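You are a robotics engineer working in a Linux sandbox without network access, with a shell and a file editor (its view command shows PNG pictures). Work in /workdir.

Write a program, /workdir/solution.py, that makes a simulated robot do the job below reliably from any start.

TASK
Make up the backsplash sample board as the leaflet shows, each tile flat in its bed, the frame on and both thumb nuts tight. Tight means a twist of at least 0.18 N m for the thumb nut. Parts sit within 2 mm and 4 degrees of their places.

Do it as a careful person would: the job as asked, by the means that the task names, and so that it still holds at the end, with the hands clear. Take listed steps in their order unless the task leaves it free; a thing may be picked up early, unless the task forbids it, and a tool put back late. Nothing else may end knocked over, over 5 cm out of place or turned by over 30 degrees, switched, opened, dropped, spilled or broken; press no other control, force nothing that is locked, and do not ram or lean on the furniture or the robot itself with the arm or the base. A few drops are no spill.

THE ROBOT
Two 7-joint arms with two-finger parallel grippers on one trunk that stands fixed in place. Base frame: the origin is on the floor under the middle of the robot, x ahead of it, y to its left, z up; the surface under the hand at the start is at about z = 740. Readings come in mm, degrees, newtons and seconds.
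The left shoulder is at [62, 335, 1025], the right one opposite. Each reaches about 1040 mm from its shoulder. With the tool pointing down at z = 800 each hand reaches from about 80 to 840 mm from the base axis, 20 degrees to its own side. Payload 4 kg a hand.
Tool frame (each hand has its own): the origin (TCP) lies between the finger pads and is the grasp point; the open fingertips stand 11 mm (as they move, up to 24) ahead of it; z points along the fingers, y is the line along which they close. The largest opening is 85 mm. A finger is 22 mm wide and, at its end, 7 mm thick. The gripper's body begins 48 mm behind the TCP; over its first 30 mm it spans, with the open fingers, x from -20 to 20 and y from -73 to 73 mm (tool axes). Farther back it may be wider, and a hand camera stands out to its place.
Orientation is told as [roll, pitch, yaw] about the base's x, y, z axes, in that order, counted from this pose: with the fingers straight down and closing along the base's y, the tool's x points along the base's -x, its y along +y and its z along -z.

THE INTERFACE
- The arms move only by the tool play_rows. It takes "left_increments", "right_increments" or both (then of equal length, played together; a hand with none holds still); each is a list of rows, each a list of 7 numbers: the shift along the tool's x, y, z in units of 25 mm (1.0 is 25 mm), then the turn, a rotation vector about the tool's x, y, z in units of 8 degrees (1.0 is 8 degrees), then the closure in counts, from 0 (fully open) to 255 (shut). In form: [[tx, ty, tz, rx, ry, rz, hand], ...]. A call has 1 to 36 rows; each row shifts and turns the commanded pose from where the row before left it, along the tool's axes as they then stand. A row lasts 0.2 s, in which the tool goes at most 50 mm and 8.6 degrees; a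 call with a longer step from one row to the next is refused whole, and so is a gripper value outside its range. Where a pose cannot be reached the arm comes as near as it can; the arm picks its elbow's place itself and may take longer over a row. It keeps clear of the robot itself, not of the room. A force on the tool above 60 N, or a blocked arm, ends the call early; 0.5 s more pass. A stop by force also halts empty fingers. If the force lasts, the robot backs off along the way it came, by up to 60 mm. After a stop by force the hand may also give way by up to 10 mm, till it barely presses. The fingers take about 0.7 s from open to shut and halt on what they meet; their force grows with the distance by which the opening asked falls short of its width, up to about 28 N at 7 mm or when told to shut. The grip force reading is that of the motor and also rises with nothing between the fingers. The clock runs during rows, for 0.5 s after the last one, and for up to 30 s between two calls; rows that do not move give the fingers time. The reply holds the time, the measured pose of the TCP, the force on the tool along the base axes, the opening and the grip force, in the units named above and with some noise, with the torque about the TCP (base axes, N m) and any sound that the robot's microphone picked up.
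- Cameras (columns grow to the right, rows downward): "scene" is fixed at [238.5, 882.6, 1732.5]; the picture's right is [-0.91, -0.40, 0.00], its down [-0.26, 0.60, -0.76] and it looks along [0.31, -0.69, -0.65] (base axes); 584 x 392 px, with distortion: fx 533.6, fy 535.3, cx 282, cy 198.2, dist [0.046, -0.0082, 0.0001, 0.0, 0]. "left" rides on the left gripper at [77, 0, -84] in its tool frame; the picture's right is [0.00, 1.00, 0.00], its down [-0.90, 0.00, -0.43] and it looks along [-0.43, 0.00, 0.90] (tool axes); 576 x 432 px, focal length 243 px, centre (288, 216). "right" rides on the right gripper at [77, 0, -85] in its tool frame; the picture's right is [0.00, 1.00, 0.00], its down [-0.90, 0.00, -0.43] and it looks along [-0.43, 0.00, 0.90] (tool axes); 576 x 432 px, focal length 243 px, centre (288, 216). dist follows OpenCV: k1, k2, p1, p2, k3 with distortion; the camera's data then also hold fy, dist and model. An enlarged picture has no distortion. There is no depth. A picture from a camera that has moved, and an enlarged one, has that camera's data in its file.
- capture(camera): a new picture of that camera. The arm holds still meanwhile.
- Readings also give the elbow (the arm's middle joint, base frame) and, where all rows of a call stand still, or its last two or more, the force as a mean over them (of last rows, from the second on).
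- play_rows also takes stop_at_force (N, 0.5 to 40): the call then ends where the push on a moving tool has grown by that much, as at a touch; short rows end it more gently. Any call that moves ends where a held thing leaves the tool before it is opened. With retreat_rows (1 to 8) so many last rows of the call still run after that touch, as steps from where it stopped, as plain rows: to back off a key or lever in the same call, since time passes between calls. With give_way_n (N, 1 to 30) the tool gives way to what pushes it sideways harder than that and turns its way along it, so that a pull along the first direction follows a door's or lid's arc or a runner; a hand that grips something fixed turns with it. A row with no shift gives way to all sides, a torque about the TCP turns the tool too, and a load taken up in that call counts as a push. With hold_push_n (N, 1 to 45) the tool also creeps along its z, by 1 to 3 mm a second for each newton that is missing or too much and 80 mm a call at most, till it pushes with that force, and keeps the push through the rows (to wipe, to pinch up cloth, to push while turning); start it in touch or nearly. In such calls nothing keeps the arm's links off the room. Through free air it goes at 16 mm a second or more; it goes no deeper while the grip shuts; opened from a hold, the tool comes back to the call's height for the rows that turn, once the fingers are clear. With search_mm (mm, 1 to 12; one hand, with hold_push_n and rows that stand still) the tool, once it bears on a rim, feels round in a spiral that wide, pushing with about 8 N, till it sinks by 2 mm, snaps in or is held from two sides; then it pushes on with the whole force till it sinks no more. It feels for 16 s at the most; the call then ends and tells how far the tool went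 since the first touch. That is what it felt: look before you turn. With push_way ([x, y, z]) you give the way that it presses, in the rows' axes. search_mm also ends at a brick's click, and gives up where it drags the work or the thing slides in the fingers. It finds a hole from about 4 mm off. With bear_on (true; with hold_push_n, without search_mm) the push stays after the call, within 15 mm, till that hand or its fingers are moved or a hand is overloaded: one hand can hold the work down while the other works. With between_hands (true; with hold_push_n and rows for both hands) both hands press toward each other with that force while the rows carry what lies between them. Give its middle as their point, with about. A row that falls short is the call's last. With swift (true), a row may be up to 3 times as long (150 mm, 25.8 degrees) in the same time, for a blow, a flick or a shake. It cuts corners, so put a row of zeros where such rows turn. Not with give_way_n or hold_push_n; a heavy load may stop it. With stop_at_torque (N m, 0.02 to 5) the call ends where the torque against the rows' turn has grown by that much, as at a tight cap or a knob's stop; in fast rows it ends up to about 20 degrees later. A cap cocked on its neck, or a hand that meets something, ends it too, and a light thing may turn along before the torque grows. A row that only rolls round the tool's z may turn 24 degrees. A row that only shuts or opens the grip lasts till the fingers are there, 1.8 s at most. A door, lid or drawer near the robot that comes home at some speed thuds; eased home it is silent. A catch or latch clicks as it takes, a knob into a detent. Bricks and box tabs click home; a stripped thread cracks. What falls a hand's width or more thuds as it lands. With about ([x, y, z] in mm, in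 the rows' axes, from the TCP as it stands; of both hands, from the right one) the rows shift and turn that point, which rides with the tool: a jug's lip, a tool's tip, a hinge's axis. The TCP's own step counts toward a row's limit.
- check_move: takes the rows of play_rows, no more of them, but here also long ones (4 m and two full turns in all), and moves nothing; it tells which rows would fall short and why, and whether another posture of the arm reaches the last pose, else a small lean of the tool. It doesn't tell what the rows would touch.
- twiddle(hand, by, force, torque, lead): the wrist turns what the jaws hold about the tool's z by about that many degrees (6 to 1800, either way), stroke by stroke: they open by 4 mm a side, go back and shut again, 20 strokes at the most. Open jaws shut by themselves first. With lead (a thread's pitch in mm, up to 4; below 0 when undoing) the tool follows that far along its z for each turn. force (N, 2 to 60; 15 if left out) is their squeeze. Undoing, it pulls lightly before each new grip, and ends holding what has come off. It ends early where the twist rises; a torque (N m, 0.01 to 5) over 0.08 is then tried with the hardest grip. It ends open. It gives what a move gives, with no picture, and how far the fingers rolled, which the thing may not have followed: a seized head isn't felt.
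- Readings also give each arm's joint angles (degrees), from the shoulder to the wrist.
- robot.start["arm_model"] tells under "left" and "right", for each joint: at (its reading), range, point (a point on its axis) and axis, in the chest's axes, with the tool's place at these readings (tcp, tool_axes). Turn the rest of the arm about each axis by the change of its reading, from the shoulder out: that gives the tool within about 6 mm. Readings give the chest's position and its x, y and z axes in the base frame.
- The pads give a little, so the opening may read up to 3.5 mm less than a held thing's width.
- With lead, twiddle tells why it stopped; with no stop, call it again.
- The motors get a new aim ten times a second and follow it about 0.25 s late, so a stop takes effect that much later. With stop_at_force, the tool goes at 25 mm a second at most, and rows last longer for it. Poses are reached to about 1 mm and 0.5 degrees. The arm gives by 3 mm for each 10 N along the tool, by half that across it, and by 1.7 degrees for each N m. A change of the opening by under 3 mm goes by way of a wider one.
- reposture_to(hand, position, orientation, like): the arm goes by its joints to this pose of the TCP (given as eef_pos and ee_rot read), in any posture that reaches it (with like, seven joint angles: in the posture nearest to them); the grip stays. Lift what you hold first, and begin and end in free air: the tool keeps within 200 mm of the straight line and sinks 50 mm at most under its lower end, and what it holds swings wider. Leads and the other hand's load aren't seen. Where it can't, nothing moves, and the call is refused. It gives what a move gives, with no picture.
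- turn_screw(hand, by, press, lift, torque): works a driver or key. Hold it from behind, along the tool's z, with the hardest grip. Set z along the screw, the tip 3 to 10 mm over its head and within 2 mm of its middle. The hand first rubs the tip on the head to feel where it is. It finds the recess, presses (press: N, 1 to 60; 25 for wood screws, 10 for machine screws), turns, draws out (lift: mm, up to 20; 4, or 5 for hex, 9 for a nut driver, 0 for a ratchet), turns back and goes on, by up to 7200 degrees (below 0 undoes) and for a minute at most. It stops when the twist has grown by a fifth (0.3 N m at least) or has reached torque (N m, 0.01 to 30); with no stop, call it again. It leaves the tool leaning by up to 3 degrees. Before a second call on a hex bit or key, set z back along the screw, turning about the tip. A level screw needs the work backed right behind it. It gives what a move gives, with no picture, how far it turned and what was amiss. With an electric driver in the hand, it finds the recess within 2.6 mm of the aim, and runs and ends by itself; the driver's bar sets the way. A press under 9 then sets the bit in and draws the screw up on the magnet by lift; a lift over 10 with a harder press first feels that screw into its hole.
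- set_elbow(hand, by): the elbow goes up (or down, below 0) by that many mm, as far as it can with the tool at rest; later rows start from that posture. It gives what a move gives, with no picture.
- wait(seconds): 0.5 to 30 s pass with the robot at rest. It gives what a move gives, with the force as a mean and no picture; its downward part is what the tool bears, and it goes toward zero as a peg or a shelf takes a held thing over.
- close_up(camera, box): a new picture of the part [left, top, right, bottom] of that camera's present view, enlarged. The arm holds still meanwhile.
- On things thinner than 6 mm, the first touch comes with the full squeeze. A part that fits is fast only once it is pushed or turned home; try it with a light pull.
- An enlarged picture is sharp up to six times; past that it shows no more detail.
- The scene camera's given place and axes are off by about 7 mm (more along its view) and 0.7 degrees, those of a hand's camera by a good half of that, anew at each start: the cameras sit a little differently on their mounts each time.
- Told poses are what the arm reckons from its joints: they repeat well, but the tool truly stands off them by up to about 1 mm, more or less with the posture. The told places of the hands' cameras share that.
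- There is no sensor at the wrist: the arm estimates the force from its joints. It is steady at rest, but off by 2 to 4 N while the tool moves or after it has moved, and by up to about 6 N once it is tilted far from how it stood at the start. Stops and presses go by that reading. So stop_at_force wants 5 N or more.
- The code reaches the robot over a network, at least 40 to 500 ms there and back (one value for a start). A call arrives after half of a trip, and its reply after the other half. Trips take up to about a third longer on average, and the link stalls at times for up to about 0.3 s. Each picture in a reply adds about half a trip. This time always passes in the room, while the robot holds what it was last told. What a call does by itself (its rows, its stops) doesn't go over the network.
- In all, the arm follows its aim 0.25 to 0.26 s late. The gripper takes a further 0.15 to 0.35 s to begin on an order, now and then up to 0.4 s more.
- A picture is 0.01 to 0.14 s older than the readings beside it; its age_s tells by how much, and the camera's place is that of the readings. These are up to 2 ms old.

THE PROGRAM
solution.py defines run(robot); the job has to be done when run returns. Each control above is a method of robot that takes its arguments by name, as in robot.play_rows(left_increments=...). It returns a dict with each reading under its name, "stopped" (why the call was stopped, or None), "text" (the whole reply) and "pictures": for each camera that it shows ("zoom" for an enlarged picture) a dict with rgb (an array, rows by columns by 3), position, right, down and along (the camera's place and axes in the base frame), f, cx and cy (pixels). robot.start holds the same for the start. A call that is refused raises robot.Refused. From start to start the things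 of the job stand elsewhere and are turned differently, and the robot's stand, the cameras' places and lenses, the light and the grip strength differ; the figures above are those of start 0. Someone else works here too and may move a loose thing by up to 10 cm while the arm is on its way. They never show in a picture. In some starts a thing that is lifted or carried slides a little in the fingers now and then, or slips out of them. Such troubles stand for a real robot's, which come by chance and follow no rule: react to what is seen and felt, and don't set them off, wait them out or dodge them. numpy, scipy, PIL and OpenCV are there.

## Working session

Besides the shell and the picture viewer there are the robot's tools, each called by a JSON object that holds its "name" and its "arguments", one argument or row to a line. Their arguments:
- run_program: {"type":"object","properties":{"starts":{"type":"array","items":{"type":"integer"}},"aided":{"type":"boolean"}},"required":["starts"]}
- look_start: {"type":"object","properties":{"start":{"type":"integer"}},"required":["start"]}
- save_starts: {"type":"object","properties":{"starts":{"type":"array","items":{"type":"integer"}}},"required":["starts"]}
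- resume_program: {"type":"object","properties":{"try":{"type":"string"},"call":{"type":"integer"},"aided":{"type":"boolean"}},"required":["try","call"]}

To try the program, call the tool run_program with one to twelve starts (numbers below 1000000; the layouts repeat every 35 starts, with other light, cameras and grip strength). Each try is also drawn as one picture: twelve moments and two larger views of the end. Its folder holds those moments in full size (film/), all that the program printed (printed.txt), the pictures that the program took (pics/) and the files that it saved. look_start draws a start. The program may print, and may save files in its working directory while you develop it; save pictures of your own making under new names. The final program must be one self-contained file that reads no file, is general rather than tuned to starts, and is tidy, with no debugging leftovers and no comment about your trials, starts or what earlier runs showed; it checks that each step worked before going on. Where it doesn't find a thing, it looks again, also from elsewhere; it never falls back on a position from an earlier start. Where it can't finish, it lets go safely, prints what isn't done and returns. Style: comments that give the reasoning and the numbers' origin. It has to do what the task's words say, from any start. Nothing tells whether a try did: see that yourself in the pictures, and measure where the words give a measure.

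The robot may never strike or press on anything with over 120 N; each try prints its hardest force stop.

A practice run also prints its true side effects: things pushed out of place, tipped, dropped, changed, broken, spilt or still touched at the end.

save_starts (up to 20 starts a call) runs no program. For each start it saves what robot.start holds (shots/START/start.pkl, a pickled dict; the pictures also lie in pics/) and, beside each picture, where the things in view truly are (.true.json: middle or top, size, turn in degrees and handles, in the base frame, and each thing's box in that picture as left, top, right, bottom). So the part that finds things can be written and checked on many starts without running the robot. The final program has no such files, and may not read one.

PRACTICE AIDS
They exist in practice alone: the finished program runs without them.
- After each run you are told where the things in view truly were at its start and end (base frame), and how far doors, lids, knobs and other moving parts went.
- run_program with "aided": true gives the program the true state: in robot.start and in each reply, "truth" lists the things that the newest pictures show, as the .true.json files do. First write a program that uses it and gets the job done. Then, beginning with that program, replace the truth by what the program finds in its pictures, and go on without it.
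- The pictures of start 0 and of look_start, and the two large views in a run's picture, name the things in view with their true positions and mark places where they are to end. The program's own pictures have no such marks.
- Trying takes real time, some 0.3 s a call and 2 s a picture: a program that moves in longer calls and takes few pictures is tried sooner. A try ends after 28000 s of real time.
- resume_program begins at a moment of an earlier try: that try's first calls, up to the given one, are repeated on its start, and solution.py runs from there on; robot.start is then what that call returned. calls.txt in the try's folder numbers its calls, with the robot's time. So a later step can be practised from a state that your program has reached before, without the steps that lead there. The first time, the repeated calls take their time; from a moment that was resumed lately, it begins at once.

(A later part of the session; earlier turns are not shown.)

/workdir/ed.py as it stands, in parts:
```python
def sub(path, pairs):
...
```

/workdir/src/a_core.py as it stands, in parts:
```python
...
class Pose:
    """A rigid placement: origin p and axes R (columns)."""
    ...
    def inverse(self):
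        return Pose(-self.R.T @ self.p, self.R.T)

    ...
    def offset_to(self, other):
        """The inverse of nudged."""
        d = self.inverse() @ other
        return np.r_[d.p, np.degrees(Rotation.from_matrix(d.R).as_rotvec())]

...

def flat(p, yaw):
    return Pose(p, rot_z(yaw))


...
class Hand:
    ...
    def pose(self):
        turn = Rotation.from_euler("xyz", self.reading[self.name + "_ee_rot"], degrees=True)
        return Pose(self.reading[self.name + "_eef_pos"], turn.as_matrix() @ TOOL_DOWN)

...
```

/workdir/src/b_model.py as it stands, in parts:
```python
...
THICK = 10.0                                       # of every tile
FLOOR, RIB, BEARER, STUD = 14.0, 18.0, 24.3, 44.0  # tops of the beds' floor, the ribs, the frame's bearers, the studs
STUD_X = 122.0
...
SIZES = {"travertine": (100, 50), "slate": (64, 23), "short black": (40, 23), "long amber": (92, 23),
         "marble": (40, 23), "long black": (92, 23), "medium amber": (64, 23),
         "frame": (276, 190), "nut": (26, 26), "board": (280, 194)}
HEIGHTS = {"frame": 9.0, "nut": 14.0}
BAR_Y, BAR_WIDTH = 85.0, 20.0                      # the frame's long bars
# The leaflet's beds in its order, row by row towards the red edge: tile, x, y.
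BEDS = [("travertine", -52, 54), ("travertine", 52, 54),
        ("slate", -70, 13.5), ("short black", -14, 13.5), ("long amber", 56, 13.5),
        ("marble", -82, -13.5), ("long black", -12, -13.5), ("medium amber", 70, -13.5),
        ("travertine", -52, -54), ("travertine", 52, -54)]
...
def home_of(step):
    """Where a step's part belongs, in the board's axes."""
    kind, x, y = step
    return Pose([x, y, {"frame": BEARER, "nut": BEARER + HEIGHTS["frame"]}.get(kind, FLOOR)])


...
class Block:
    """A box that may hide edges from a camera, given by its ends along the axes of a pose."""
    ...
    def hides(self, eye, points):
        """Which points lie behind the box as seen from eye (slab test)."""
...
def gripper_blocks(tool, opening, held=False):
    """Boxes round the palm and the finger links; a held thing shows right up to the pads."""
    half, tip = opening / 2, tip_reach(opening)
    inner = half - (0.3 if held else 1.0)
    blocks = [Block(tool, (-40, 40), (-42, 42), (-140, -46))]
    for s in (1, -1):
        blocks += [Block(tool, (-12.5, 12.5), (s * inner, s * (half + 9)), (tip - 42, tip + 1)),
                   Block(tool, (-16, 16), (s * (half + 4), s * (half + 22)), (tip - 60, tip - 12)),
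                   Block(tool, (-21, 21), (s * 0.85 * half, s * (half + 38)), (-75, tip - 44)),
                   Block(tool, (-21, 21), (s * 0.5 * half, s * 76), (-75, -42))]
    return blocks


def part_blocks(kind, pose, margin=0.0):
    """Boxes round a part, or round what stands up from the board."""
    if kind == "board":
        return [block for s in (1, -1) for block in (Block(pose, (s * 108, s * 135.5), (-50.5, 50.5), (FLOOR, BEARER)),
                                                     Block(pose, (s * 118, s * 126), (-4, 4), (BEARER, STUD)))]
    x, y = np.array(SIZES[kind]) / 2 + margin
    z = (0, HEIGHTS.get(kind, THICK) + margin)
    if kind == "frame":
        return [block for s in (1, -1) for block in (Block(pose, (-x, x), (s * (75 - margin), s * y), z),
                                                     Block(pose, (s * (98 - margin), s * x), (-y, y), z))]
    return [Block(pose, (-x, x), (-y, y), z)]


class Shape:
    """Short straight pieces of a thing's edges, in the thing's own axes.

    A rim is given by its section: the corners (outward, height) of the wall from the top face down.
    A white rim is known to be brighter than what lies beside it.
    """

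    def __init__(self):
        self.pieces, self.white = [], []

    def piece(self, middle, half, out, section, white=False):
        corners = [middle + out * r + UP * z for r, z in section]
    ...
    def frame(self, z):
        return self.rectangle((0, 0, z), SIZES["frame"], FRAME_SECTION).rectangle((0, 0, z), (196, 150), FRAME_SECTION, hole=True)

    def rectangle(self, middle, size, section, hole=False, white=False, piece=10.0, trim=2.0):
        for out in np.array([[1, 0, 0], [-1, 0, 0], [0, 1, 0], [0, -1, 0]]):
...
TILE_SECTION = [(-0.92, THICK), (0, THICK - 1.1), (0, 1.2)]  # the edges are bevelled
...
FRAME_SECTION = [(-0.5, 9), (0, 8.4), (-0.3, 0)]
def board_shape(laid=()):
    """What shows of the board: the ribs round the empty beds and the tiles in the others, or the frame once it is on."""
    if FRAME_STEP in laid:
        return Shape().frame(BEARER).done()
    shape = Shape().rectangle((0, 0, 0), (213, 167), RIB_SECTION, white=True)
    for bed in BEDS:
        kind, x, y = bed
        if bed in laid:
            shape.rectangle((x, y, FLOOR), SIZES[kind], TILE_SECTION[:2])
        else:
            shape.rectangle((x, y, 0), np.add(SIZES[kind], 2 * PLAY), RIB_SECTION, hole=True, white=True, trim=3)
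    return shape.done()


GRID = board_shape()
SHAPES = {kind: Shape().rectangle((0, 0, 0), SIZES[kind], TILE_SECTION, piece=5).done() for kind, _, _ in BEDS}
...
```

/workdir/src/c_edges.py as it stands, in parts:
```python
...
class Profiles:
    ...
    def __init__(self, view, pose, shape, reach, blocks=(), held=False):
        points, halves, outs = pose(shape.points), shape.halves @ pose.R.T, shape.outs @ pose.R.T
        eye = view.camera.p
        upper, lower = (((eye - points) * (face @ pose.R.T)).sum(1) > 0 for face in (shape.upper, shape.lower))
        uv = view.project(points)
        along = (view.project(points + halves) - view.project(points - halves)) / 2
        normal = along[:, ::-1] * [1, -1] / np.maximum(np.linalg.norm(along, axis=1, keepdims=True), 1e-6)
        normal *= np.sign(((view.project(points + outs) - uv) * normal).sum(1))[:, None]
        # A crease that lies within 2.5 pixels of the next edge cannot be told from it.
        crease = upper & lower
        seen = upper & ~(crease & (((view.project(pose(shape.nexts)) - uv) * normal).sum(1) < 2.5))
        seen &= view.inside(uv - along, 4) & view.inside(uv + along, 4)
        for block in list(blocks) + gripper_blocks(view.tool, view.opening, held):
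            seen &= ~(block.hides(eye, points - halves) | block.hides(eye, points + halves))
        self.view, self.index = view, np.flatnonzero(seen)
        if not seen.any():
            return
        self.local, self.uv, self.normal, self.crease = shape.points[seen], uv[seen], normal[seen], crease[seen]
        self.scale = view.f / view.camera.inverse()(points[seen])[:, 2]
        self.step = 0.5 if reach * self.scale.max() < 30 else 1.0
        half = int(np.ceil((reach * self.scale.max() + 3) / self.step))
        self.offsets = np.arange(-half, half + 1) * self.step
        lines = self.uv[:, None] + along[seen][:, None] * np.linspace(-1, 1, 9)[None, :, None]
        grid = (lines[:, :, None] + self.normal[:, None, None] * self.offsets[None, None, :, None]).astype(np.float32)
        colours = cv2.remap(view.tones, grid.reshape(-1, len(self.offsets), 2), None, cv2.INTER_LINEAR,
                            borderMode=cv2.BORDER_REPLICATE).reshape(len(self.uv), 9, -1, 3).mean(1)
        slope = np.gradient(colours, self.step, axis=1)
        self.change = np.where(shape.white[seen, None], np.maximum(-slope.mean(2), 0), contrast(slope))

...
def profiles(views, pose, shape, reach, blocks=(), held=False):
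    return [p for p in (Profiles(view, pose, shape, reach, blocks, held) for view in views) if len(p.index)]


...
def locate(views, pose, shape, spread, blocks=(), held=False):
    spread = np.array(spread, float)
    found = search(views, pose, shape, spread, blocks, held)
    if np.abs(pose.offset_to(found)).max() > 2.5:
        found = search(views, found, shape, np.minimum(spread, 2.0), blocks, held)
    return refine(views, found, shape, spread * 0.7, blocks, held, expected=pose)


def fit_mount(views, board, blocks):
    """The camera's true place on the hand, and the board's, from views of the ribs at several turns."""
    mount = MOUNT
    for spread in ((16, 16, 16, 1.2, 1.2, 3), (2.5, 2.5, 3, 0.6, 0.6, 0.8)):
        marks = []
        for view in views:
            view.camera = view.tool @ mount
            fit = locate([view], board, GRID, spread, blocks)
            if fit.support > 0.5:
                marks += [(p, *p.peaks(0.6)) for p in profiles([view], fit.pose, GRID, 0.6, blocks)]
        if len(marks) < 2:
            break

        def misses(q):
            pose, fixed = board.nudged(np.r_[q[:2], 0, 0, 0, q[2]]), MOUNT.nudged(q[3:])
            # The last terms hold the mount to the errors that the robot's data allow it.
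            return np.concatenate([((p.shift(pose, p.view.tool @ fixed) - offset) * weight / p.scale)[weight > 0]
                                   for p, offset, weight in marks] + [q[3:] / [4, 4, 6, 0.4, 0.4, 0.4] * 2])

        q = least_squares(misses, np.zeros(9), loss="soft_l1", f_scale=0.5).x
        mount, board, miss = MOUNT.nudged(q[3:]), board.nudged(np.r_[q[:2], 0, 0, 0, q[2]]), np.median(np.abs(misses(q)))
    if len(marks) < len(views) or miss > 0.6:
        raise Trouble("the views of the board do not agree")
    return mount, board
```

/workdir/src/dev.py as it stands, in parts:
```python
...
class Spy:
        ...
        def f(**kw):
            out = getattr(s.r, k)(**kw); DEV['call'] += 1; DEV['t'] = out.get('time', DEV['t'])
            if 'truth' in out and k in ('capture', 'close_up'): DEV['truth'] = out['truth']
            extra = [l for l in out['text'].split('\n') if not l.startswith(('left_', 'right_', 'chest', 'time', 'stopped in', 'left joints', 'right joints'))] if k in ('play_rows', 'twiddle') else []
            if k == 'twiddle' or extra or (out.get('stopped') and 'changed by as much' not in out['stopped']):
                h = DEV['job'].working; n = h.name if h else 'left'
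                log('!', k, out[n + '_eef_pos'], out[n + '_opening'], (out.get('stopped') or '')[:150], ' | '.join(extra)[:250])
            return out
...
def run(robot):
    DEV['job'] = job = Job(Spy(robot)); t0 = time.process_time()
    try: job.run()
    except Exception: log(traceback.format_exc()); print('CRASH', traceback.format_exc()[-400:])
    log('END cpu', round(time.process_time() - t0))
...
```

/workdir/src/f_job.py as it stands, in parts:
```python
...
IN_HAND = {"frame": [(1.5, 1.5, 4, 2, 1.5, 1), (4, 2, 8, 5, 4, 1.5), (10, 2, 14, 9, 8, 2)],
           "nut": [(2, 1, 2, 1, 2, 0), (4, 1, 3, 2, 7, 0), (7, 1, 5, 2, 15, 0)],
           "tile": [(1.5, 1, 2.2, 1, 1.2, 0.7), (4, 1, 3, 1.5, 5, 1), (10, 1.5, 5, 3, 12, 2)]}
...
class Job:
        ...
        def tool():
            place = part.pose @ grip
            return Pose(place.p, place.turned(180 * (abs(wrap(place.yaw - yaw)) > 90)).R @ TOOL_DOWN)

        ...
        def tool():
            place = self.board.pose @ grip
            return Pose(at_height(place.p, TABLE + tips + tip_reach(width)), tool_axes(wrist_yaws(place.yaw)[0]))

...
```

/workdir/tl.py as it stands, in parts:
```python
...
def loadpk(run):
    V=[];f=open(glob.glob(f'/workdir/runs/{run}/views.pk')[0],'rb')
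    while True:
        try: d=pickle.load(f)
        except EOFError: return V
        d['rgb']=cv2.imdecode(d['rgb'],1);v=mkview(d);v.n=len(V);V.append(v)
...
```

View /workdir/pics/s.png

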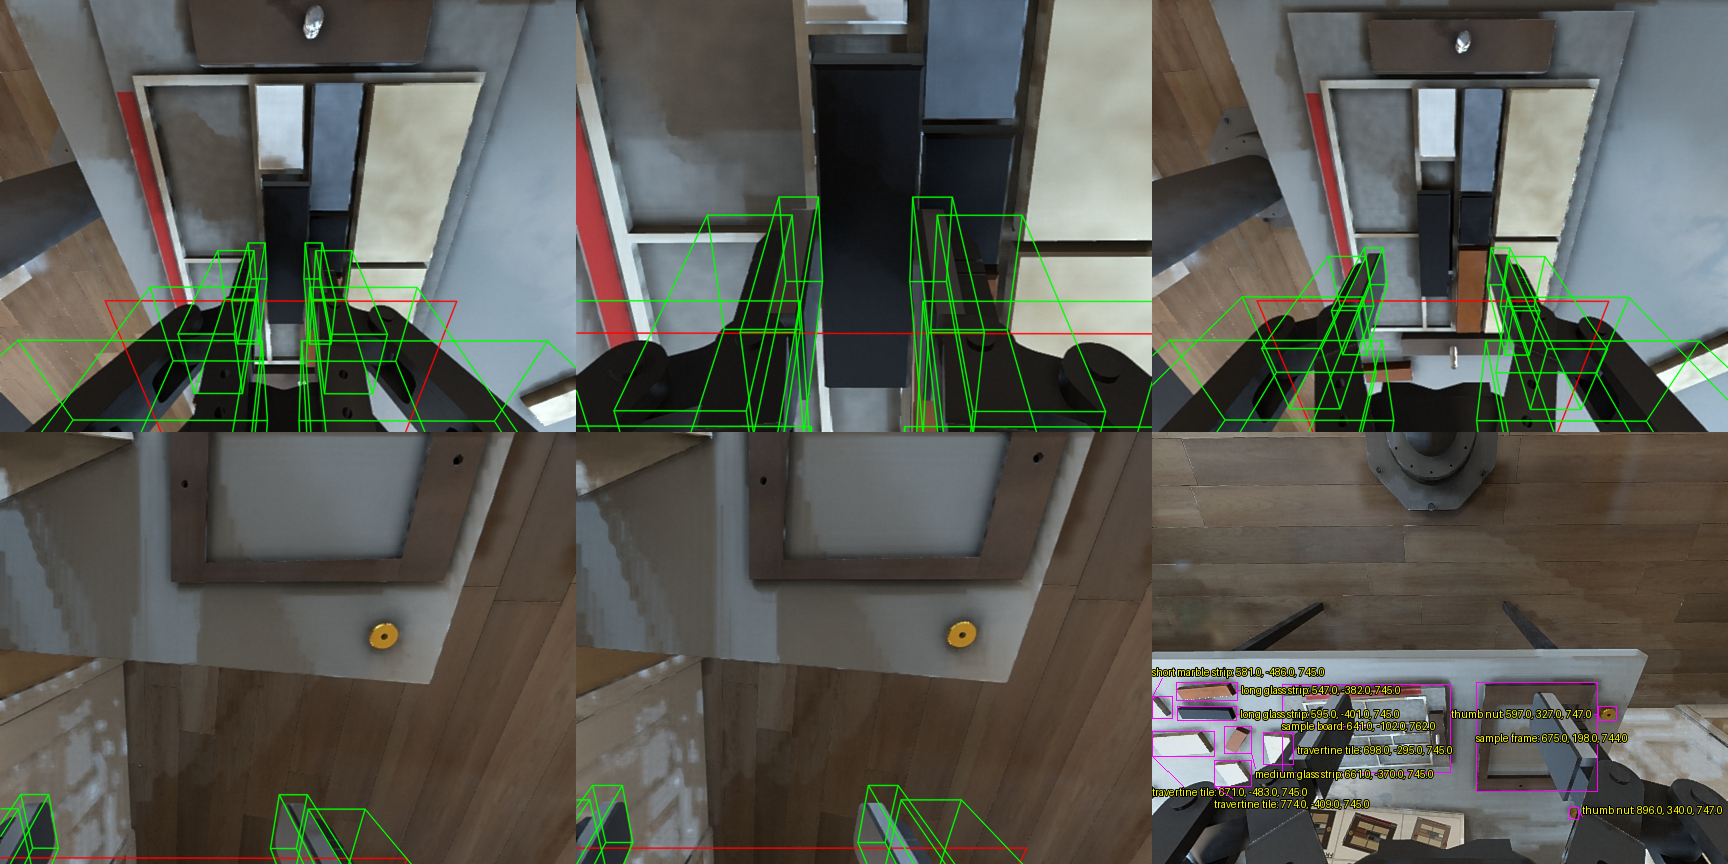

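```bash
cd /workdir && cp -r src src_v2 && cat ed.py && cat > /tmp/e1.py <<'E'
import sys; sys.path.insert(0,'/workdir')
from ed import sub
sub('src/b_model.py',[
("blocks = [Block(tool, (-40, 40), (-42, 42), (-140, -46))]","blocks = [Block(tool, (-20, 20), (-42, 42), (-140, -48))]"),
(("def part_blocks(","class Shape:"),'''def part_blocks(kind, pose, margin=0.0):
    """Boxes round a part."""
    x, y = np.array(SIZES[kind]) / 2 + margin
    z = (0, HEIGHTS.get(kind, THICK) + margin)
    if kind == "frame":
        inner_x, inner_y = np.array(OPENING) / 2 - margin
        return [block for s in (1, -1) for block in (Block(pose, (-x, x), (s * inner_y, s * y), z),
                                                     Block(pose, (s * inner_x, s * x), (-y, y), z))]
    return [Block(pose, (-x, x), (-y, y), z)]


'''),
("BAR_Y, BAR_WIDTH = 85.0, 20.0                      # the frame's long bars\n","BAR_Y, BAR_WIDTH = 85.0, 20.0                      # the frame's long bars\nOPENING = (196, 150)                               # the frame's window\n"),
("        self.pieces, self.white = [], []\n","        self.pieces, self.white = [], []\n        self.blocks = []  # where the thing hides its own edges\n"),
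("""        return self.rectangle((0, 0, z), SIZES["frame"], FRAME_SECTION).rectangle((0, 0, z), (196, 150), FRAME_SECTION, hole=True)
""","""        self.rectangle((0, 0, z), SIZES["frame"], FRAME_SECTION)
        return self.rectangle((0, 0, z), OPENING, FRAME_SECTION, hole=True)
"""),
("""    for bed in BEDS:
        kind, x, y = bed
        if bed in laid:
            shape.rectangle((x, y, FLOOR), SIZES[kind], TILE_SECTION[:2])
""","""    for s in (1, -1):
        shape.blocks += [Block(ORIGIN, (s * 108, s * 135.5), (-50.5, 50.5), (FLOOR, BEARER)),
                         Block(ORIGIN, (s * (STUD_X - 4), s * (STUD_X + 4)), (-4, 4), (BEARER, STUD))]
    for bed in BEDS:
        kind, x, y = bed
        if bed in laid:
            shape.rectangle((x, y, FLOOR), SIZES[kind], TILE_SECTION[:2])
            half_x, half_y = np.array(SIZES[kind]) / 2
            shape.blocks.append(Block(home_of(bed), (-half_x, half_x), (-half_y, half_y), (0, TILE_SECTION[1][1])))
"""),
])
sub('src/a_core.py',[("def flat(p, yaw):","ORIGIN = Pose([0, 0, 0])\n\n\ndef flat(p, yaw):")])
sub('src/c_edges.py',[
("""        self.view, self.index = view""","""        for block in shape.blocks:
            ends = (shape.points - shape.halves, shape.points + shape.halves)
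            seen &= ~np.any([block.hides(pose.inverse()(eye), end) for end in ends], 0)
        self.view, self.index = view"""),
("def fit_mount(views, board, blocks):","def fit_mount(views, board):"),
("fit = locate([view], board, GRID, spread, blocks)","fit = locate([view], board, GRID, spread)"),
("profiles([view], fit.pose, GRID, 0.6, blocks)]","profiles([view], fit.pose, GRID, 0.6)]"),
])
E
python3 /tmp/e1.py
cat > t15.py <<'E'
from tl import *
from multiprocessing import Pool
def job(run):
    V=loadpk(run);out=[];prev=None
    for v in V:
        d=v.d
        first = d['load'] and (v.f>260 or d['load']=='frame') and not (prev and prev.d['load']==d['load'] and prev.tag==v.tag and (prev.f>260 or d['load']=='frame' or V[v.n-2].d['load']==d['load']))
        prev=v
        if not first: continue
        k=d['load'];held=Pose(*d['held'])
        fits=[locate([v],v.tool@held,SHAPES[k],s,held=True) for s in IN_HAND.get(k,IN_HAND['tile'])]
        out.append(f'{run[4:]} v{v.n} {k[:8]:8s} '+' | '.join(f'{np.round((v.tool@held).offset_to(f.pose),1)} s{f.support:.2f} n{f.count}' if i==0 or f.merit>1.03*fits[0].merit else '' for i,f in enumerate(fits)))
    return out
if __name__=='__main__':
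  with Pool(4) as p:
    for o in p.map(job,['014_start0','014_start8']+[f'015_start{s}' for s in (2,8,15,20,21,26)]): print('\n'.join(o))
E
nproc; python3 t15.py | sed 's/  */ /g'
```

```text
def sub(path, pairs):
    s=open(path).read()
    for a,b in pairs:
        if isinstance(a,tuple):
            i=s.index(a[0]); j=s.index(a[1],i) if a[1] else len(s); s=s[:i]+b+s[j:]
        else:
            assert s.count(a)==1,(a,s.count(a)); s=s.replace(a,b)
    open(path,'w').write(s)
2
start0 v13 traverti [-0.8 0.3 -1.1 -0. 0.3 -0.1] s0.98 n83 | | 
start0 v22 traverti [-0.1 0.3 -1.3 -0.2 0.3 0.3] s1.00 n75 | | 
start0 v29 slate [-0. -0.3 -1.2 0.1 -0.6 0.1] s1.00 n47 | | 
start0 v38 short bl [-0.1 -0.3 -1.3 0.2 0. 0.2] s0.79 n23 | | [-0. 0.1 -1.3 1.2 0. -0.7] s1.00 n24
start0 v45 long amb [-0.1 0.3 -1.5 -0.2 -0.2 0.2] s1.00 n61 | | 
start0 v52 marble [ 0.3 -0.3 -1.1 0.1 -0.3 0.2] s0.79 n30 | | 
start0 v59 long bla [-0.6 0.3 -1.4 -0.1 0.4 0. ] s1.00 n64 | | 
start0 v66 medium a [ 0.1 0.2 -1.4 -0.3 -0.2 0.2] s0.95 n39 | | 
start0 v75 traverti [ 0.7 -0.4 -1.2 -0. -0.2 0.1] s0.92 n77 | | 
start0 v84 traverti [ 0.5 -0.4 -1.5 -0. -0.3 0.1] s1.00 n79 | | 
start0 v90 frame [-0.6 -0.5 -1.8 -0.5 0. -0.1] s0.96 n49 | | 
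start0 v97 nut [-0.2 -0.5 -0.5 -0.8 -0.1 0. ] s1.00 n35 | | 
start0 v105 nut [ 0.1 -0.4 -0.5 -0.1 -0.2 -0. ] s1.00 n33 | | 
start8 v20 traverti [ 0.1 -0.4 -1.3 0.3 -0.3 0. ] s0.78 n64 | | 
start8 v27 traverti [ 0. -0.8 -2.6 -1. -0.1 0. ] s0.88 n68 | | 
start8 v34 slate [ 0.3 0.5 -2.1 0.5 0.1 0.1] s0.79 n47 | | 
start8 v51 short bl [-0.1 0.4 -2.1 -0.2 -0. 0.1] s0.75 n24 | | [-0.1 -0.1 -2.1 -1.6 -0.1 -0.8] s1.00 n27
start2 v20 traverti [ 0.3 -0. -1.5 0.1 -0. -0.3] s1.00 n75 | | 
start2 v29 traverti [ 0.2 0.1 -1.3 -0. -0. -0.3] s0.98 n71 | | 
start2 v34 slate [ 0.4 0.1 -0.8 -0. -0.7 -0.3] s0.94 n41 | | 
start2 v39 short bl [ 0.1 -0. -1.4 0.1 0.2 -0.3] s1.00 n22 | | 
start2 v44 long amb [ 1.1 -0. -0.1 -0. -1.1 -0.4] s1.00 n59 | | 
start2 v49 marble [-0.4 -0. -1. 0.3 0.3 -0.2] s1.00 n27 | | 
start2 v54 long bla [ 0.5 -0. -1.1 -0.2 -0.3 -0.4] s0.90 n61 | | 
start2 v59 medium a [ 0.5 -0.1 -1.5 -0.6 -0. -0.2] s1.00 n43 | | 
start2 v74 traverti [-0.1 -0.1 -1. 0.1 0.6 -0.2] s1.00 n64 | | 
start2 v83 traverti [-0.4 0. -1.1 -0.5 -0.3 -0.2] s0.98 n71 | | 
start2 v87 frame [ 0.8 0.6 -0.3 -0.9 0.3 -0.2] s0.96 n43 | | 
start2 v119 frame [-0.3 0.4 -0.8 -1. 0.1 -0.2] s1.00 n41 | | 
start2 v125 nut [ 0.3 -0.7 0. -0. -0.3 -0. ] s0.94 n33 | | 
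start2 v141 nut [ 0.4 0. -0.6 -0.1 -0.6 -0. ] s1.00 n36 | | 
start8 v20 traverti [ 0.2 -0.3 -1.6 0.1 -0.1 0.1] s0.72 n63 | [-0.1 -0.6 -2.4 -0.1 0.5 0.1] s0.92 n69 | 
start8 v25 traverti [-0.5 -0.3 -1.8 0.2 0. -0. ] s0.78 n68 | | 
start8 v32 slate [-0.9 0.3 -1.8 0.2 0.1 0.3] s0.81 n42 | | 
start8 v41 short bl [-0.5 0.3 -2.1 0.1 -0. 0.4] s0.69 n20 | | [-7.7 1.7 4.8 0.3 -4.8 0.5] s0.88 n21
start8 v48 long amb [-0.9 0.3 -1.7 0.1 -0.2 0.3] s0.88 n49 | | 
start8 v54 marble [-0.3 0.2 -0.7 0.2 1.1 0.4] s1.00 n31 | | [-0.5 0.2 -0.5 0.2 1.2 0.5] s1.00 n32
start8 v59 long bla [-0.6 0.3 -2.2 0.1 -0.1 0.4] s0.91 n49 | | 
start8 v67 medium a [-1.1 0.3 -2.1 0. 0.3 0.4] s0.86 n35 | | [-5.2 0.5 1.6 1.4 -0.3 1.4] s0.81 n46
start8 v76 traverti [-0.6 0.3 -1.4 0.1 0.6 0.1] s0.96 n74 | | 
start8 v93 traverti [ 1.4 -0.3 -1.5 -0.2 0. 0.2] s0.82 n63 | | 
start8 v103 traverti [ 0.8 0. -0.5 -0.2 -0.9 0.4] s0.86 n61 | | 
start8 v131 traverti [-0.7 0.6 0.4 0.3 0.7 0.4] s0.82 n63 | | 
start15 v23 traverti [-0.1 0. -0.1 0. 0. -0. ] s0.86 n72 | | 
start15 v28 traverti [ 0.5 0.1 -0.7 -0.2 0.1 0. ] s1.00 n77 | | 
start15 v34 slate [-0.3 -0. 0.1 0. -0.3 -0.1] s1.00 n40 | | 
start15 v39 short bl [-0.5 0.1 0.1 0.1 0.1 -0. ] s1.00 n23 | | [-0.9 0.5 -0.4 1.1 0.6 -0.8] s1.00 n27
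start15 v44 long amb [-0.3 -0. -0.4 -0.3 -0.3 0.1] s0.97 n59 | | 
start15 v50 marble [ 0.1 0. -0.1 0. 0.1 0.1] s1.00 n28 | | 
start15 v59 long bla [-0.4 -0.1 -1. -0.2 0.2 -0.2] s0.90 n56 | | 
start15 v70 medium a [ 0.1 -0.1 -0.5 -0.3 -0.2 0. ] s0.95 n40 | | 
start15 v75 traverti [-0.4 -0.2 -0.4 0. -0.2 0.2] s0.91 n73 | | 
start15 v80 traverti [-0.5 0.1 -0.3 0. 0. -0. ] s0.89 n70 | | 
start15 v84 frame [-0.9 0. -0.6 -1. 0.1 0.1] s0.89 n50 | | 
start15 v94 frame [ 0.3 0.1 -1. -0.3 0. 0.1] s0.91 n53 | | 
start15 v104 frame [ 0.4 0.1 -0.6 -0.6 0.1 0.1] s0.95 n52 | | 
start15 v117 frame [ 0.1 0.1 -1. -1.9 0.3 -0. ] s0.98 n53 | | 
start15 v128 frame [-0.3 0.3 -1.4 -2. 0. 0.1] s0.91 n50 | [-0.3 0.3 -1.4 -2. 0. 0.1] s0.93 n51 | 
start15 v139 frame [ 0.5 -0.1 -0.6 -2. 0. 0.1] s0.98 n48 | | [ 0.5 -0.1 -0.7 -2. -0. 0.1] s1.00 n49
start20 v32 traverti [ 0.6 -0.4 -1.3 -0. -0. -0.1] s0.80 n77 | | 
start20 v40 traverti [ 0.2 -0.5 -0.9 0.2 -0. -0.1] s0.88 n78 | | 
start20 v46 slate [ 0.5 -0.5 -1.7 -0.2 -0.1 -0.2] s0.71 n39 | | 
start20 v53 short bl [-0.4 0.4 -1.6 -0. -0. -0.4] s0.71 n18 | [-0.2 1. -1.8 1.3 -0.2 0.8] s1.00 n22 | [ -6.7 1.8 3.9 2.1 -13.7 1.2] s0.88 n17
start20 v58 long amb [ 0.9 0.6 -0.5 -0.1 -0.1 0.1] s0.89 n58 | | 
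start20 v64 marble [ 0.3 -0.4 -1.1 0.3 0. -0.4] s0.71 n27 | | 
start20 v77 long bla [ 1.2 -0.6 -0.2 0.1 -0.9 -0.5] s0.78 n47 | | 
start20 v88 medium a [ 0.5 -0.4 -1.1 0. -0.1 -0.7] s0.80 n42 | | 
start20 v121 traverti [ 0.8 -0.5 -1.1 -0.1 0.1 -0.2] s0.86 n76 | | 
start20 v130 traverti [-0. -0.8 -0.1 -0.4 0.4 0.2] s0.84 n70 | | 
start20 v136 frame [ 0.8 -0.5 -3.9 -1. -0.5 -0.5] s0.91 n42 | [ 1.3 -0.1 -8.4 2. -0.2 -0.5] s0.93 n57 | [ 1.3 -0.1 -8.4 2. -0.2 -0.5] s0.93 n57
start20 v147 frame [ 0.8 -0.4 -2. -0.5 -0. -0.4] s0.98 n47 | | 
start20 v157 frame [-0.9 0.3 -2.7 -0.6 0.1 -0.4] s0.98 n49 | | [ -1.8 1.9 -13.6 7.1 0.4 -0.5] s0.84 n57
start21 v19 traverti [-0.4 0.1 -0.1 0. 0.2 0.1] s1.00 n70 | | 
start21 v24 traverti [-0.3 0.2 -0.5 0.1 0.1 0.1] s0.98 n75 | | 
start21 v31 slate [-0.2 0.1 -0.2 0.1 0.1 0. ] s1.00 n42 | | 
start21 v52 short bl [ 1. -0.2 0.4 -0.1 0.3 -0.1] s1.00 n23 | | [ 5.1 -0.2 3.7 -0. 17.9 -0. ] s1.00 n28
start21 v67 long amb [ 1. -0.1 -1.2 0. 0.3 -0.1] s1.00 n43 | | 
start21 v90 marble [-2. -0.1 -1.6 0.8 -1.1 0.3] s0.93 n15 | [-0.2 -0.1 1. -0.4 -4.2 1.4] s0.93 n26 | [-0.2 -0.1 1.1 -0.6 -4.3 1.5] s1.00 n27
start21 v97 long bla [ 0.3 -0.1 -1.1 0.1 0.1 -0.2] s1.00 n58 | | 
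start26 v19 traverti [-0.5 0.7 -0.8 -0.3 0. 0. ] s0.88 n73 | | 
start26 v26 traverti [ 0.4 -0.8 -0.5 -0.1 -0. 0.1] s0.80 n68 | [ 0.4 -0.8 -0.5 -0.1 -0. 0.2] s0.82 n70 | 
start26 v31 slate [ 0.3 -0.7 -0.9 0.2 0.4 0.1] s0.70 n35 | | 
start26 v38 short bl [-0. 0.7 -1.1 -0.1 -0.1 0. ] s0.69 n22 | | 
start26 v51 long amb [-0.4 0.6 0.7 -0.3 -0.9 -0.2] s0.83 n47 | | 
start26 v56 marble [ 0.4 0.7 -0.6 -0.4 -0.1 0.6] s0.69 n25 | | 
start26 v61 long bla [-1.3 0.9 0.2 -0.3 1. -0.1] s0.79 n48 | | 
start26 v75 medium a [-0.6 -0.7 -1. 0.2 0.5 -0. ] s0.74 n36 | | 
start26 v82 traverti [-0.3 0.4 0.5 -0.5 0.8 -0.1] s0.78 n75 | | 
start26 v107 traverti [-0.3 0.7 -0.5 -0.2 -0.1 -0.3] s0.94 n78 | | 
start26 v111 frame [ 0.5 -0.1 -0. -0.6 0. 0.2] s0.86 n46 | [ 0.5 -0.1 -0.1 -0.6 -0. 0.2] s0.88 n47 | [ 0.5 -0.1 -0. -0.6 0. 0.2] s0.88 n47
start26 v118 nut [ 1.1 -0.5 0. 1.5 -0.4 0. ] s1.00 n33 | | 
start26 v123 nut [ 0.7 -0. 1.1 0.4 -0. 0. ] s1.00 n36 | | 
```

```bash
cd /workdir && awk '/^\[58[0-9] /{f=1} f' runs/015_start8/log.txt | grep -v "settled\| H \|> \(let_go\|survey\)" | cut -c1-190 | awk '!/    lean/' | head -70; echo; grep -B4 "TROUBLE" runs/015_start26/log.txt | grep -v "lean.*seek" | cut -c1-260 | grep -A1 -B4 "no medium\|not where"
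```

```text
[580 938s] found board@[690, 256, 740]/91 travertine@[608, -90, 738]/1 frame@[684, 512, 741]/0 nut@[530, 292, 736]/0 nut@[532, 672, 736]/0
[580 938s]  > pick left travertine@[608, -90, 738]/1 [0.0, 0.0, 0.0] y0.0 t0.0
[583 948s]   fit travertine  [v101] 10 [-1.8  -1.21 -2.15  0.06  0.83  0.07] s0.98 w0.95 n73 [0.04 0.03 0.08 0.04]
[589 958s] picked ground 0.73 o 50.0 held [ 0.    0.   25.07] j [36.3, 68.8, -4.2, 40.2, 4.2, 70.9, -39.9]
[589 958s] > lay_tile left [travertine,52,-54]
[594 966s]  fit board  [v102,v103] 8 [ 0.55 -2.11  0.53  0.96 -0.07  0.03] s0.47 w0.19 n73 [0.05 0.05 0.08 0.03]
[594 966s]  TROUBLE the board is not where it was
[596 974s]  ! play_rows [605.5, -91.4, 790.6] 0.0 stopped in row 25 (left hand): the held thing left the tool; the commanded pose is now the measured one 
[606 990s]   seek travertine@[606, -91, 766]/1 -> [612.4, -75.8, 738.8] y177.2 t2.0 [([612.0, -76.0, 745.0], 177.0, 0)]
[619 1020s] found board@[690, 256, 740]/91 travertine@[612, -76, 739]/177 frame@[684, 514, 741]/0 nut@[530, 292, 736]/0 nut@[530, 672, 736]/0
[619 1020s]  > pick left travertine@[612, -76, 739]/177 [0.0, 0.0, 0.0] y0.0 t0.0
[621 1029s]   fit travertine  [v111] 10 [ 1.99  1.1  -2.19 -0.17 -0.85 -0.23] s0.95 w0.84 n71 [0.04 0.02 0.08 0.04]
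[631 1042s] picked ground 0.78 o 50.0 held [ 0.    0.   25.82] j [35.0, 67.7, -4.7, 42.6, 4.9, 69.7, -35.3]
[631 1042s] > lay_tile left [travertine,52,-54]
[633 1047s]  ! play_rows [681.7, 127.1, 823.4] 6.8 stopped in row 14 (left hand): the held thing left the tool; the commanded pose is now the measured one 
[633 1047s]  TROUBLE the left arm stopped in row 14 (left hand): the held thing left the tool; the commanded pose is now the measured one
[640 1057s]   seek travertine@[682, 127, 798]/132 -> [674.8, 110.7, 759.2] y139.0 t22.1 [([636.0, 204.0, 759.0], 91.0, 0), ([676.0, 109.0, 764.0], 139.0, 22)]
[653 1088s] found board@[690, 254, 740]/91 travertine@[675, 111, 759]/139 frame@[684, 512, 741]/0 nut@[530, 292, 736]/0 nut@[532, 672, 736]/0
[653 1088s]  > pick left travertine@[675, 111, 759]/139 [0.0, 0.0, 0.0] y0.0 t0.0
[657 1101s]   fit travertine  [v119] 10 [ 0.56 -1.48  2.8  -0.11 -0.04 -2.56] s0.52 w0.00 n29 [0.07 0.07 0.41 0.07]
[657 1101s]   lean [v119] travertine@[675, 111, 759]/139 [675.1, 110.8, 758.0] y139.0 t21.9 s0.98 n92
[661 1107s]   TROUBLE the fingers did not come down beside the travertine
[668 1117s]   seek travertine@[675, 111, 758]/139 -> [675.4, 110.1, 759.2] y139.1 t22.7 [([676.0, 109.0, 764.0], 139.0, 22)]
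[682 1145s] found board@[690, 254, 740]/91 travertine@[675, 110, 759]/139 frame@[684, 512, 741]/0 nut@[530, 292, 736]/0 nut@[532, 672, 736]/0
[682 1145s] > slide left travertine@[675, 110, 759]/139 [-10.0, -10.0, 0.0]
[686 1159s]  fit travertine  [v127] 10 [-1.17  3.59  1.96  0.03  0.03  3.91] s0.46 w0.00 n30 [0.11 0.07 0.29 0.08]
[686 1159s]  lean [v127] travertine@[675, 110, 759]/139 [675.4, 110.0, 757.5] y139.2 t21.6 s1.00 n93
[690 1167s]  feel True 14.7
[694 1173s]  fit travertine  [v128] 10 [8.08 2.19 4.17 0.   0.03 4.2 ] s0.50 w0.00 n30 [0.26 0.07 0.27 0.08]
[694 1173s]  lean [v128] travertine@[665, 100, 757]/139 [668.0, 99.4, 755.4] y140.4 t18.8 s1.00 n94
[694 1173s]  > pick left travertine@[668, 99, 755]/140 [0.0, 0.0, 0.0] y0.0 t0.0
[696 1176s]   fit travertine  [v129] 10 [ 1.13 -0.54  2.6  -0.05 -0.02 -2.12] s0.43 w0.00 n27 [0.08 0.06 0.37 0.08]
[696 1176s]   lean [v129] travertine@[668, 99, 755]/140 [667.4, 99.6, 755.1] y140.4 t19.0 s0.96 n81
[703 1185s] picked ground 15.1 o 50.0 held [-0.26 -0.28 24.88] j [27.7, 71.3, -4.9, 35.3, 20.9, 84.3, 7.3]
[703 1185s] > lay_tile left [travertine,52,-54]
[708 1192s]  fit board  [v130,v131] 8 [ 2.32 -4.59  0.24 -0.    0.09 -0.11] s0.48 w0.00 n34 [0.08 0.08 0.18 0.05]
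[708 1192s]  TROUBLE the board is not where it was
[716 1213s] END cpu 70

[469 797s] found board@[632, -166, 740]/94 travertine@[721, -399, 741]/146 frame@[716, 80, 741]/0 nut@[740, 238, 736]/0 nut@[656, 258, 736]/0
[469 797s]  > pick right travertine@[721, -399, 741]/146 [0.0, 0.0, 0.0] y0.0 t0.0
[475 812s]   fit travertine  [v95] 10 [ 4.64  0.5   0.03 -0.   -0.01  5.86] s0.02 w0.00 n4 [0.35 7.   1.39 0.48]
[475 812s]   lean [v95] travertine@[721, -399, 741]/146 [719.3, -394.7, 744.3] y138.5 t20.2 s0.09 n12
[475 812s]   TROUBLE the travertine is not where it was seen
```

```bash
cd /workdir && cat runs/015_start26/printed.txt; cat runs/015_start2/printed.txt; grep -B5 "TROUBLE" runs/015_start2/log.txt | cut -c1-200 | head -50
```

```text
Working on the long amber at (56, 13.5): the right arm stopped in row 10 (right hand): the held thing left the tool; the commanded pose is now the measured one. Looking again.
Working on the medium amber at (70, -13.5): no medium amber is in sight. Looking again.
Working on the travertine at (52, -54): the right arm stopped in row 12 (right hand): the held thing left the tool; the commanded pose is now the measured one. Looking again.
Working on the travertine at (52, -54): the travertine is not where it was seen. Looking again.
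The board is made up: ten tiles, the frame, both nuts tight.
Working on the travertine at (-52, -54): the fingers did not come down beside the travertine. Looking again.
Working on the frame: the frame does not go down on its bearers. Looking again.
Working on the frame: the frame is not on the studs. Looking again.
Working on the frame: the frame is not on the studs. Looking again.
Working on the nut at (122, 0): the nut is not in the fingers. Looking again.
The board is made up: ten tiles, the frame, both nuts tight.
[325 512s]  fit travertine  [v63] 10 [-0.11 -0.25 -0.43 -0.12 -0.04  0.55] s0.70 w0.16 n39 [0.03 0.04 0.1  0.06]
[325 512s]  lean [v63] travertine@[754, -346, 740]/152 [754.3, -345.7, 739.1] y151.8 t4.3 s0.79 n48
[325 512s]  > pick right travertine@[754, -346, 739]/152 [0.0, 0.0, 0.0] y0.0 t0.0
[329 518s]   fit travertine  [v64] 10 [ 0.83  1.   -0.83 -0.07  0.07  0.31] s1.00 w1.00 n88 [0.04 0.02 0.07 0.03]
[329 518s]   lean [v64] travertine@[754, -346, 739]/152 [753.1, -346.1, 739.2] y152.1 t0.1 s1.00 n88
[332 524s]   TROUBLE the fingers did not come down beside the travertine
--
[486 756s]   press 21.3
[491 763s]   fit frame  [v92] 8 [ 3.29  1.84 10.75 -4.23 -2.02 -0.37] s0.65 w0.44 n115 [0.11 0.05 0.11 0.03]
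[494 769s]   press 25.8
[499 777s]   fit frame  [v93] 8 [ 3.94  1.47 11.06 -2.18 -1.26 -0.22] s0.67 w0.45 n130 [0.09 0.04 0.09 0.03]
[502 783s]   press 21.7
[504 787s]   TROUBLE the frame does not go down on its bearers
--
[512 797s]    lean [v94,v95] frame@[674, -102, 772]/102 [672.7, -118.8, 783.7] y101.6 t14.9 s0.96 n327
[512 797s]   seek frame@[671, -116, 764]/-78 -> [672.7, -118.8, 783.7] y101.6 t14.9 [([671.0, -119.0, 789.0], -78.0, 15)]
[524 839s] found board@[674, -118, 740]/-78 frame@[673, -119, 784]/102 nut@[666, 322, 736]/0 nut@[730, 360, 736]/0
[524 839s]  > check_frame [frame,0,0]
[526 847s]   fit frame  [v101] 8 [-4.65 -1.44 -1.24  4.38 -3.01  1.64] s0.69 w0.48 n75 [0.11 0.16 0.22 0.07]
[526 847s]   TROUBLE the frame is not on the studs
--
[547 900s] found board@[674, -118, 740]/-78 frame@[673, -118, 784]/102 nut@[666, 322, 736]/0 nut@[730, 360, 736]/0
[547 900s]  > check_frame [frame,0,0]
[549 908s]   fit frame  [v109] 8 [-3.94 -2.33  2.55  7.86 -1.96  1.15] s0.63 w0.31 n82 [0.11 0.16 0.26 0.07]
[555 923s]   press 10.1
[559 927s]   fit frame  [v110] 8 [-1.1  -4.89 -1.76  8.1   0.1   0.21] s0.48 w0.44 n106 [0.13 0.08 0.19 0.06]
[559 927s]   TROUBLE the frame is not on the studs
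--
[641 1248s] TRUTH ('nut', -122.0, 0) [773.0, 788.0] 0 [ 1.9 -0.5]
[641 1248s] > transfer left nut@[730, 360, 736]/0 [540.0, 180.0, 740.0] y11.4 t0.0
[641 1248s]   > pick left nut@[730, 360, 736]/0 [0.0, 0.0, 0.0] y0.0 t0.0
[644 1253s]    fit nut  [v130] 10 [-2.87 -0.99 -0.03  0.1  -0.07  0.  ] s1.00 w1.00 n36 [0.16 0.05 0.21 0.  ]
[650 1262s]  picked ground 0.02 o 25.2 held [ 0.    0.   28.28] j [-1.4, 64.5, 3.1, 49.4, -2.9, 66.0, 3.6]
[652 1267s]  TROUBLE the nut is not in the fingers
```

```bash
cd /workdir && awk '/pick left frame|pick right frame/{f=1} f' runs/015_start2/log.txt | grep -v "   lean" | cut -c1-170 | head -22; echo ...;  awk '/^\[57[0-9] /{f=1} f' runs/015_start2/log.txt | grep -v "   lean" | cut -c1-170 | head -24; echo; grep "found\|seek" runs/015_start26/log.txt | cut -c1-420
```

```text
[440 682s]  > pick left frame@[678, 170, 741]/176 [0.0, 85.0, 0.0] y0.0 t0.0 176.00
[445 693s]   fit frame  [v86] 10 [ 1.    0.78 -0.52 -0.55  0.22  1.17] s1.00 w1.00 n118 [0.04 0.04 0.16 0.03]
[452 703s] picked ground -0.13 o 19.9 held [  0.   -85.    25.83] j [18.4, 63.9, -8.5, 52.2, 8.2, 64.2, -22.8]
[452 703s] > put_frame left [frame,0,0]
[456 712s]  fit frame H [v87] 1.5 [ 0.78  0.65 -0.32 -0.85  0.25 -0.18] s0.94 w0.80 n34 [0.07 0.07 0.22 0.06]
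[456 712s]  fit frame H [v87] 4 [ 0.76  0.67 -0.26 -0.83  0.25 -0.15] s0.92 w0.70 n33 [0.07 0.07 0.22 0.06]
[456 712s]  fit frame H [v87] 10 [ 0.83  0.6  -0.45 -0.94  0.31 -0.22] s0.97 w0.90 n35 [0.07 0.07 0.21 0.06]
[456 712s]  fit board  [v87] 8 [-0.63 -1.3   0.14  0.04 -0.06  0.2 ] s0.74 w0.53 n108 [0.16 0.21 0.28 0.07]
[458 713s]  fit frame H [v88] 1.5 [ 0.47 -0.03 -0.06 -0.04  0.05 -0.03] s0.97 w0.90 n35 [0.06 0.06 0.2  0.05]
[458 713s]  fit frame H [v88] 4 [-2.71  0.01  0.    0.    0.01  0.02] s1.00 w1.00 n37 [0.07 0.06 0.2  0.05]
[458 713s]  fit frame H [v88] 10 [-2.76 -0.02 -0.11 -0.06  0.02 -0.02] s1.00 w1.00 n37 [0.07 0.06 0.2  0.05]
[458 713s]  fit board  [v88] 8 [-0.5  -0.21  0.47 -0.05 -0.    0.01] s0.77 w0.77 n113 [0.14 0.18 0.24 0.06]
[464 719s]  settled [ 0.32 -0.   -0.27  0.09  0.29  0.02]
[466 723s]  feel False 4.9
[467 723s]  fit frame H [v89] 1.5 [-2.03  0.74 -1.79  0.86 -0.26 -0.01] s0.87 w0.67 n37 [0.07 0.07 0.24 0.06]
[467 723s]  fit frame H [v89] 4 [-2.14  0.68 -1.9   0.85 -0.24 -0.14] s0.92 w0.75 n38 [0.07 0.07 0.22 0.06]
[467 723s]  fit frame H [v89] 10 [-2.14  0.62 -1.97  0.81 -0.17 -0.18] s0.92 w0.75 n40 [0.07 0.07 0.22 0.06]
[469 727s]  > check_frame [frame,0,0]
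[473 732s]   fit frame  [v90] 8 [ 0.8  -1.64 10.34  1.08 -0.34  0.42] s0.77 w0.46 n105 [0.09 0.11 0.11 0.05]
[478 743s]   press 14.1
[483 750s]   fit frame  [v91] 8 [ 3.77  1.72 11.18 -2.12 -1.21 -0.22] s0.68 w0.49 n138 [0.09 0.04 0.09 0.02]
[486 756s]   press 21.3
...
[578 978s] found board@[674, -116, 740]/-75 frame@[672, -119, 784]/102 nut@[666, 322, 736]/0 nut@[730, 360, 736]/0
[578 978s]  > pick right frame@[672, -119, 784]/102 [0.0, 85.0, 0.0] y0.0 t0.0 101.80
[582 990s]   fit frame  [v118] 10 [-4.94  0.63 -3.46  0.27 -0.24 -0.11] s0.58 w0.14 n64 [0.08 0.06 0.34 0.03]
[588 999s] picked ground 43.64 o 19.9 held [  0.01 -85.41  24.46] j [26.7, 43.3, 8.1, 98.4, -7.5, 24.7, -92.9]
[588 999s] > put_frame right [frame,0,0]
[593 1004s]  fit frame H [v119] 1.5 [-0.29  0.39 -0.68 -0.77 -0.01 -0.18] s0.97 w0.88 n31 [0.1  0.07 0.16 0.06]
[593 1004s]  fit frame H [v119] 4 [-0.29  0.39 -0.69 -0.78 -0.01 -0.18] s0.97 w0.88 n31 [0.11 0.07 0.16 0.07]
[593 1004s]  fit frame H [v119] 10 [-1.66  0.35 -0.37  0.96 -3.58 -0.52] s0.87 w0.77 n35 [0.17 0.07 0.17 0.08]
[593 1004s]  fit board  [v119] 8 [ 4.18 -1.52 -0.65  0.14 -0.01 -3.18] s0.79 w1.00 n45 [0.29 0.23 0.32 0.13]
[595 1005s]  fit frame H [v120] 1.5 [ 2.08 -0.08 -0.25 -0.16  0.11 -0.15] s1.00 w1.00 n33 [0.08 0.07 0.16 0.06]
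[595 1005s]  fit frame H [v120] 4 [ 1.85 -0.09 -0.19  0.17 -0.64 -0.22] s0.94 w1.00 n33 [0.14 0.07 0.16 0.07]
[595 1005s]  fit frame H [v120] 10 [ 2.05 -0.1  -0.26 -0.12  0.1  -0.16] s1.00 w1.00 n31 [0.1  0.07 0.16 0.06]
[595 1005s]  fit board  [v120] 8 [-4.18 -0.07 -0.93  0.13  0.14  0.11] s0.72 w1.00 n70 [0.14 0.19 0.26 0.06]
[601 1011s]  settled [-0.25  0.3  -0.4   0.34 -0.3   0.16]
[603 1016s]  feel False 2.4
[604 1016s]  fit frame H [v121] 1.5 [-2.27  0.04  1.46  3.02  0.29 -0.09] s0.82 w0.67 n30 [0.1  0.07 0.16 0.07]
[604 1016s]  fit frame H [v121] 4 [-2.65  0.09  1.5   3.    0.28 -0.05] s0.91 w1.00 n37 [0.08 0.06 0.15 0.06]
[604 1016s]  fit frame H [v121] 10 [-2.64  0.07  1.51  3.03  0.27 -0.07] s0.88 w1.00 n36 [0.08 0.06 0.15 0.06]
[606 1020s]  > check_frame [frame,0,0]
[609 1023s]   fit frame  [v122] 8 [-0.4  -1.06 -3.69  0.32  0.19 -0.22] s0.89 w0.68 n181 [0.08 0.04 0.06 0.03]
[609 1023s] TRUTH ('frame', 0, 0) [764.0, 773.0] 0 [-1.5  0.4]
[609 1023s]  > pick left nut@[666, 322, 736]/0 [0.0, 0.0, 0.0] y0.0 t0.0
[614 1032s]   fit nut  [v123] 10 [-2.06 -1.13 -0.24  0.05 -0.04 -0.  ] s0.97 w0.90 n35 [0.17 0.05 0.21 0.  ]
[620 1040s] picked ground -0.22 o 25.6 held [ 0.    0.   29.12] j [-2.5, 56.2, -6.8, 69.5, 6.9, 54.6, -5.2]

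[33 86s] found board@[659, -179, 740]/91 frame@[716, 78, 741]/2 travertine@[846, -350, 740]/48 travertine@[748, -544, 740]/104 travertine@[716, -404, 740]/92 travertine@[924, -520, 740]/160 long amber@[576, -502, 740]/92 medium amber@[576, -370, 740]/60 long black@[642, -440, 740]/104 short black@[902, -596, 740]/144 marble@[596, -620, 740]/124 nut@[740, 238, 736]/0 nut@[656, 258, 736]/0 slate@[654, -556, 740]/72
[58 140s]  found board@[630, -166, 740]/94 frame@[716, 80, 741]/0 travertine@[716, -404, 740]/92 travertine@[846, -352, 740]/52 travertine@[748, -546, 740]/104 travertine@[924, -520, 740]/160 long amber@[576, -500, 740]/92 medium amber@[576, -370, 740]/60 long black@[642, -438, 740]/108 short black@[900, -598, 740]/148 marble@[596, -620, 740]/120 nut@[656, 258, 736]/0 nut@[740, 238, 736]/0 slate@[654, -556, 740]/72
[222 392s]   seek long amber@[587, -359, 774]/92 -> [591.2, -379.1, 744.6] y95.9 t17.0 [([592.0, -379.0, 753.0], -84.0, 13)]
[234 421s] found board@[632, -166, 740]/94 long amber@[591, -379, 745]/96 frame@[716, 78, 741]/0 travertine@[748, -544, 740]/104 travertine@[924, -520, 740]/160 long black@[642, -442, 740]/108 marble@[596, -620, 740]/124 nut@[658, 258, 736]/0 nut@[740, 236, 736]/0
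[351 598s] found board@[632, -166, 740]/94 frame@[716, 78, 741]/2 travertine@[748, -544, 740]/104 travertine@[924, -520, 740]/160 medium amber@[576, -370, 740]/60 nut@[740, 238, 736]/0 nut@[656, 258, 736]/0
[457 768s]   seek travertine@[709, -320, 796]/131 -> [720.6, -398.7, 741.3] y145.5 t5.7 [([719.0, -399.0, 745.0], 146.0, 0)]
[469 797s] found board@[632, -166, 740]/94 travertine@[721, -399, 741]/146 frame@[716, 80, 741]/0 nut@[740, 238, 736]/0 nut@[656, 258, 736]/0
[482 822s]   seek travertine@[721, -399, 741]/146 -> [811.3, -433.1, 739.5] y145.4 t0.1 []
[494 854s] found board@[632, -166, 740]/94 travertine@[811, -433, 739]/145 frame@[716, 78, 741]/0 nut@[658, 258, 736]/0 nut@[740, 236, 736]/0
```

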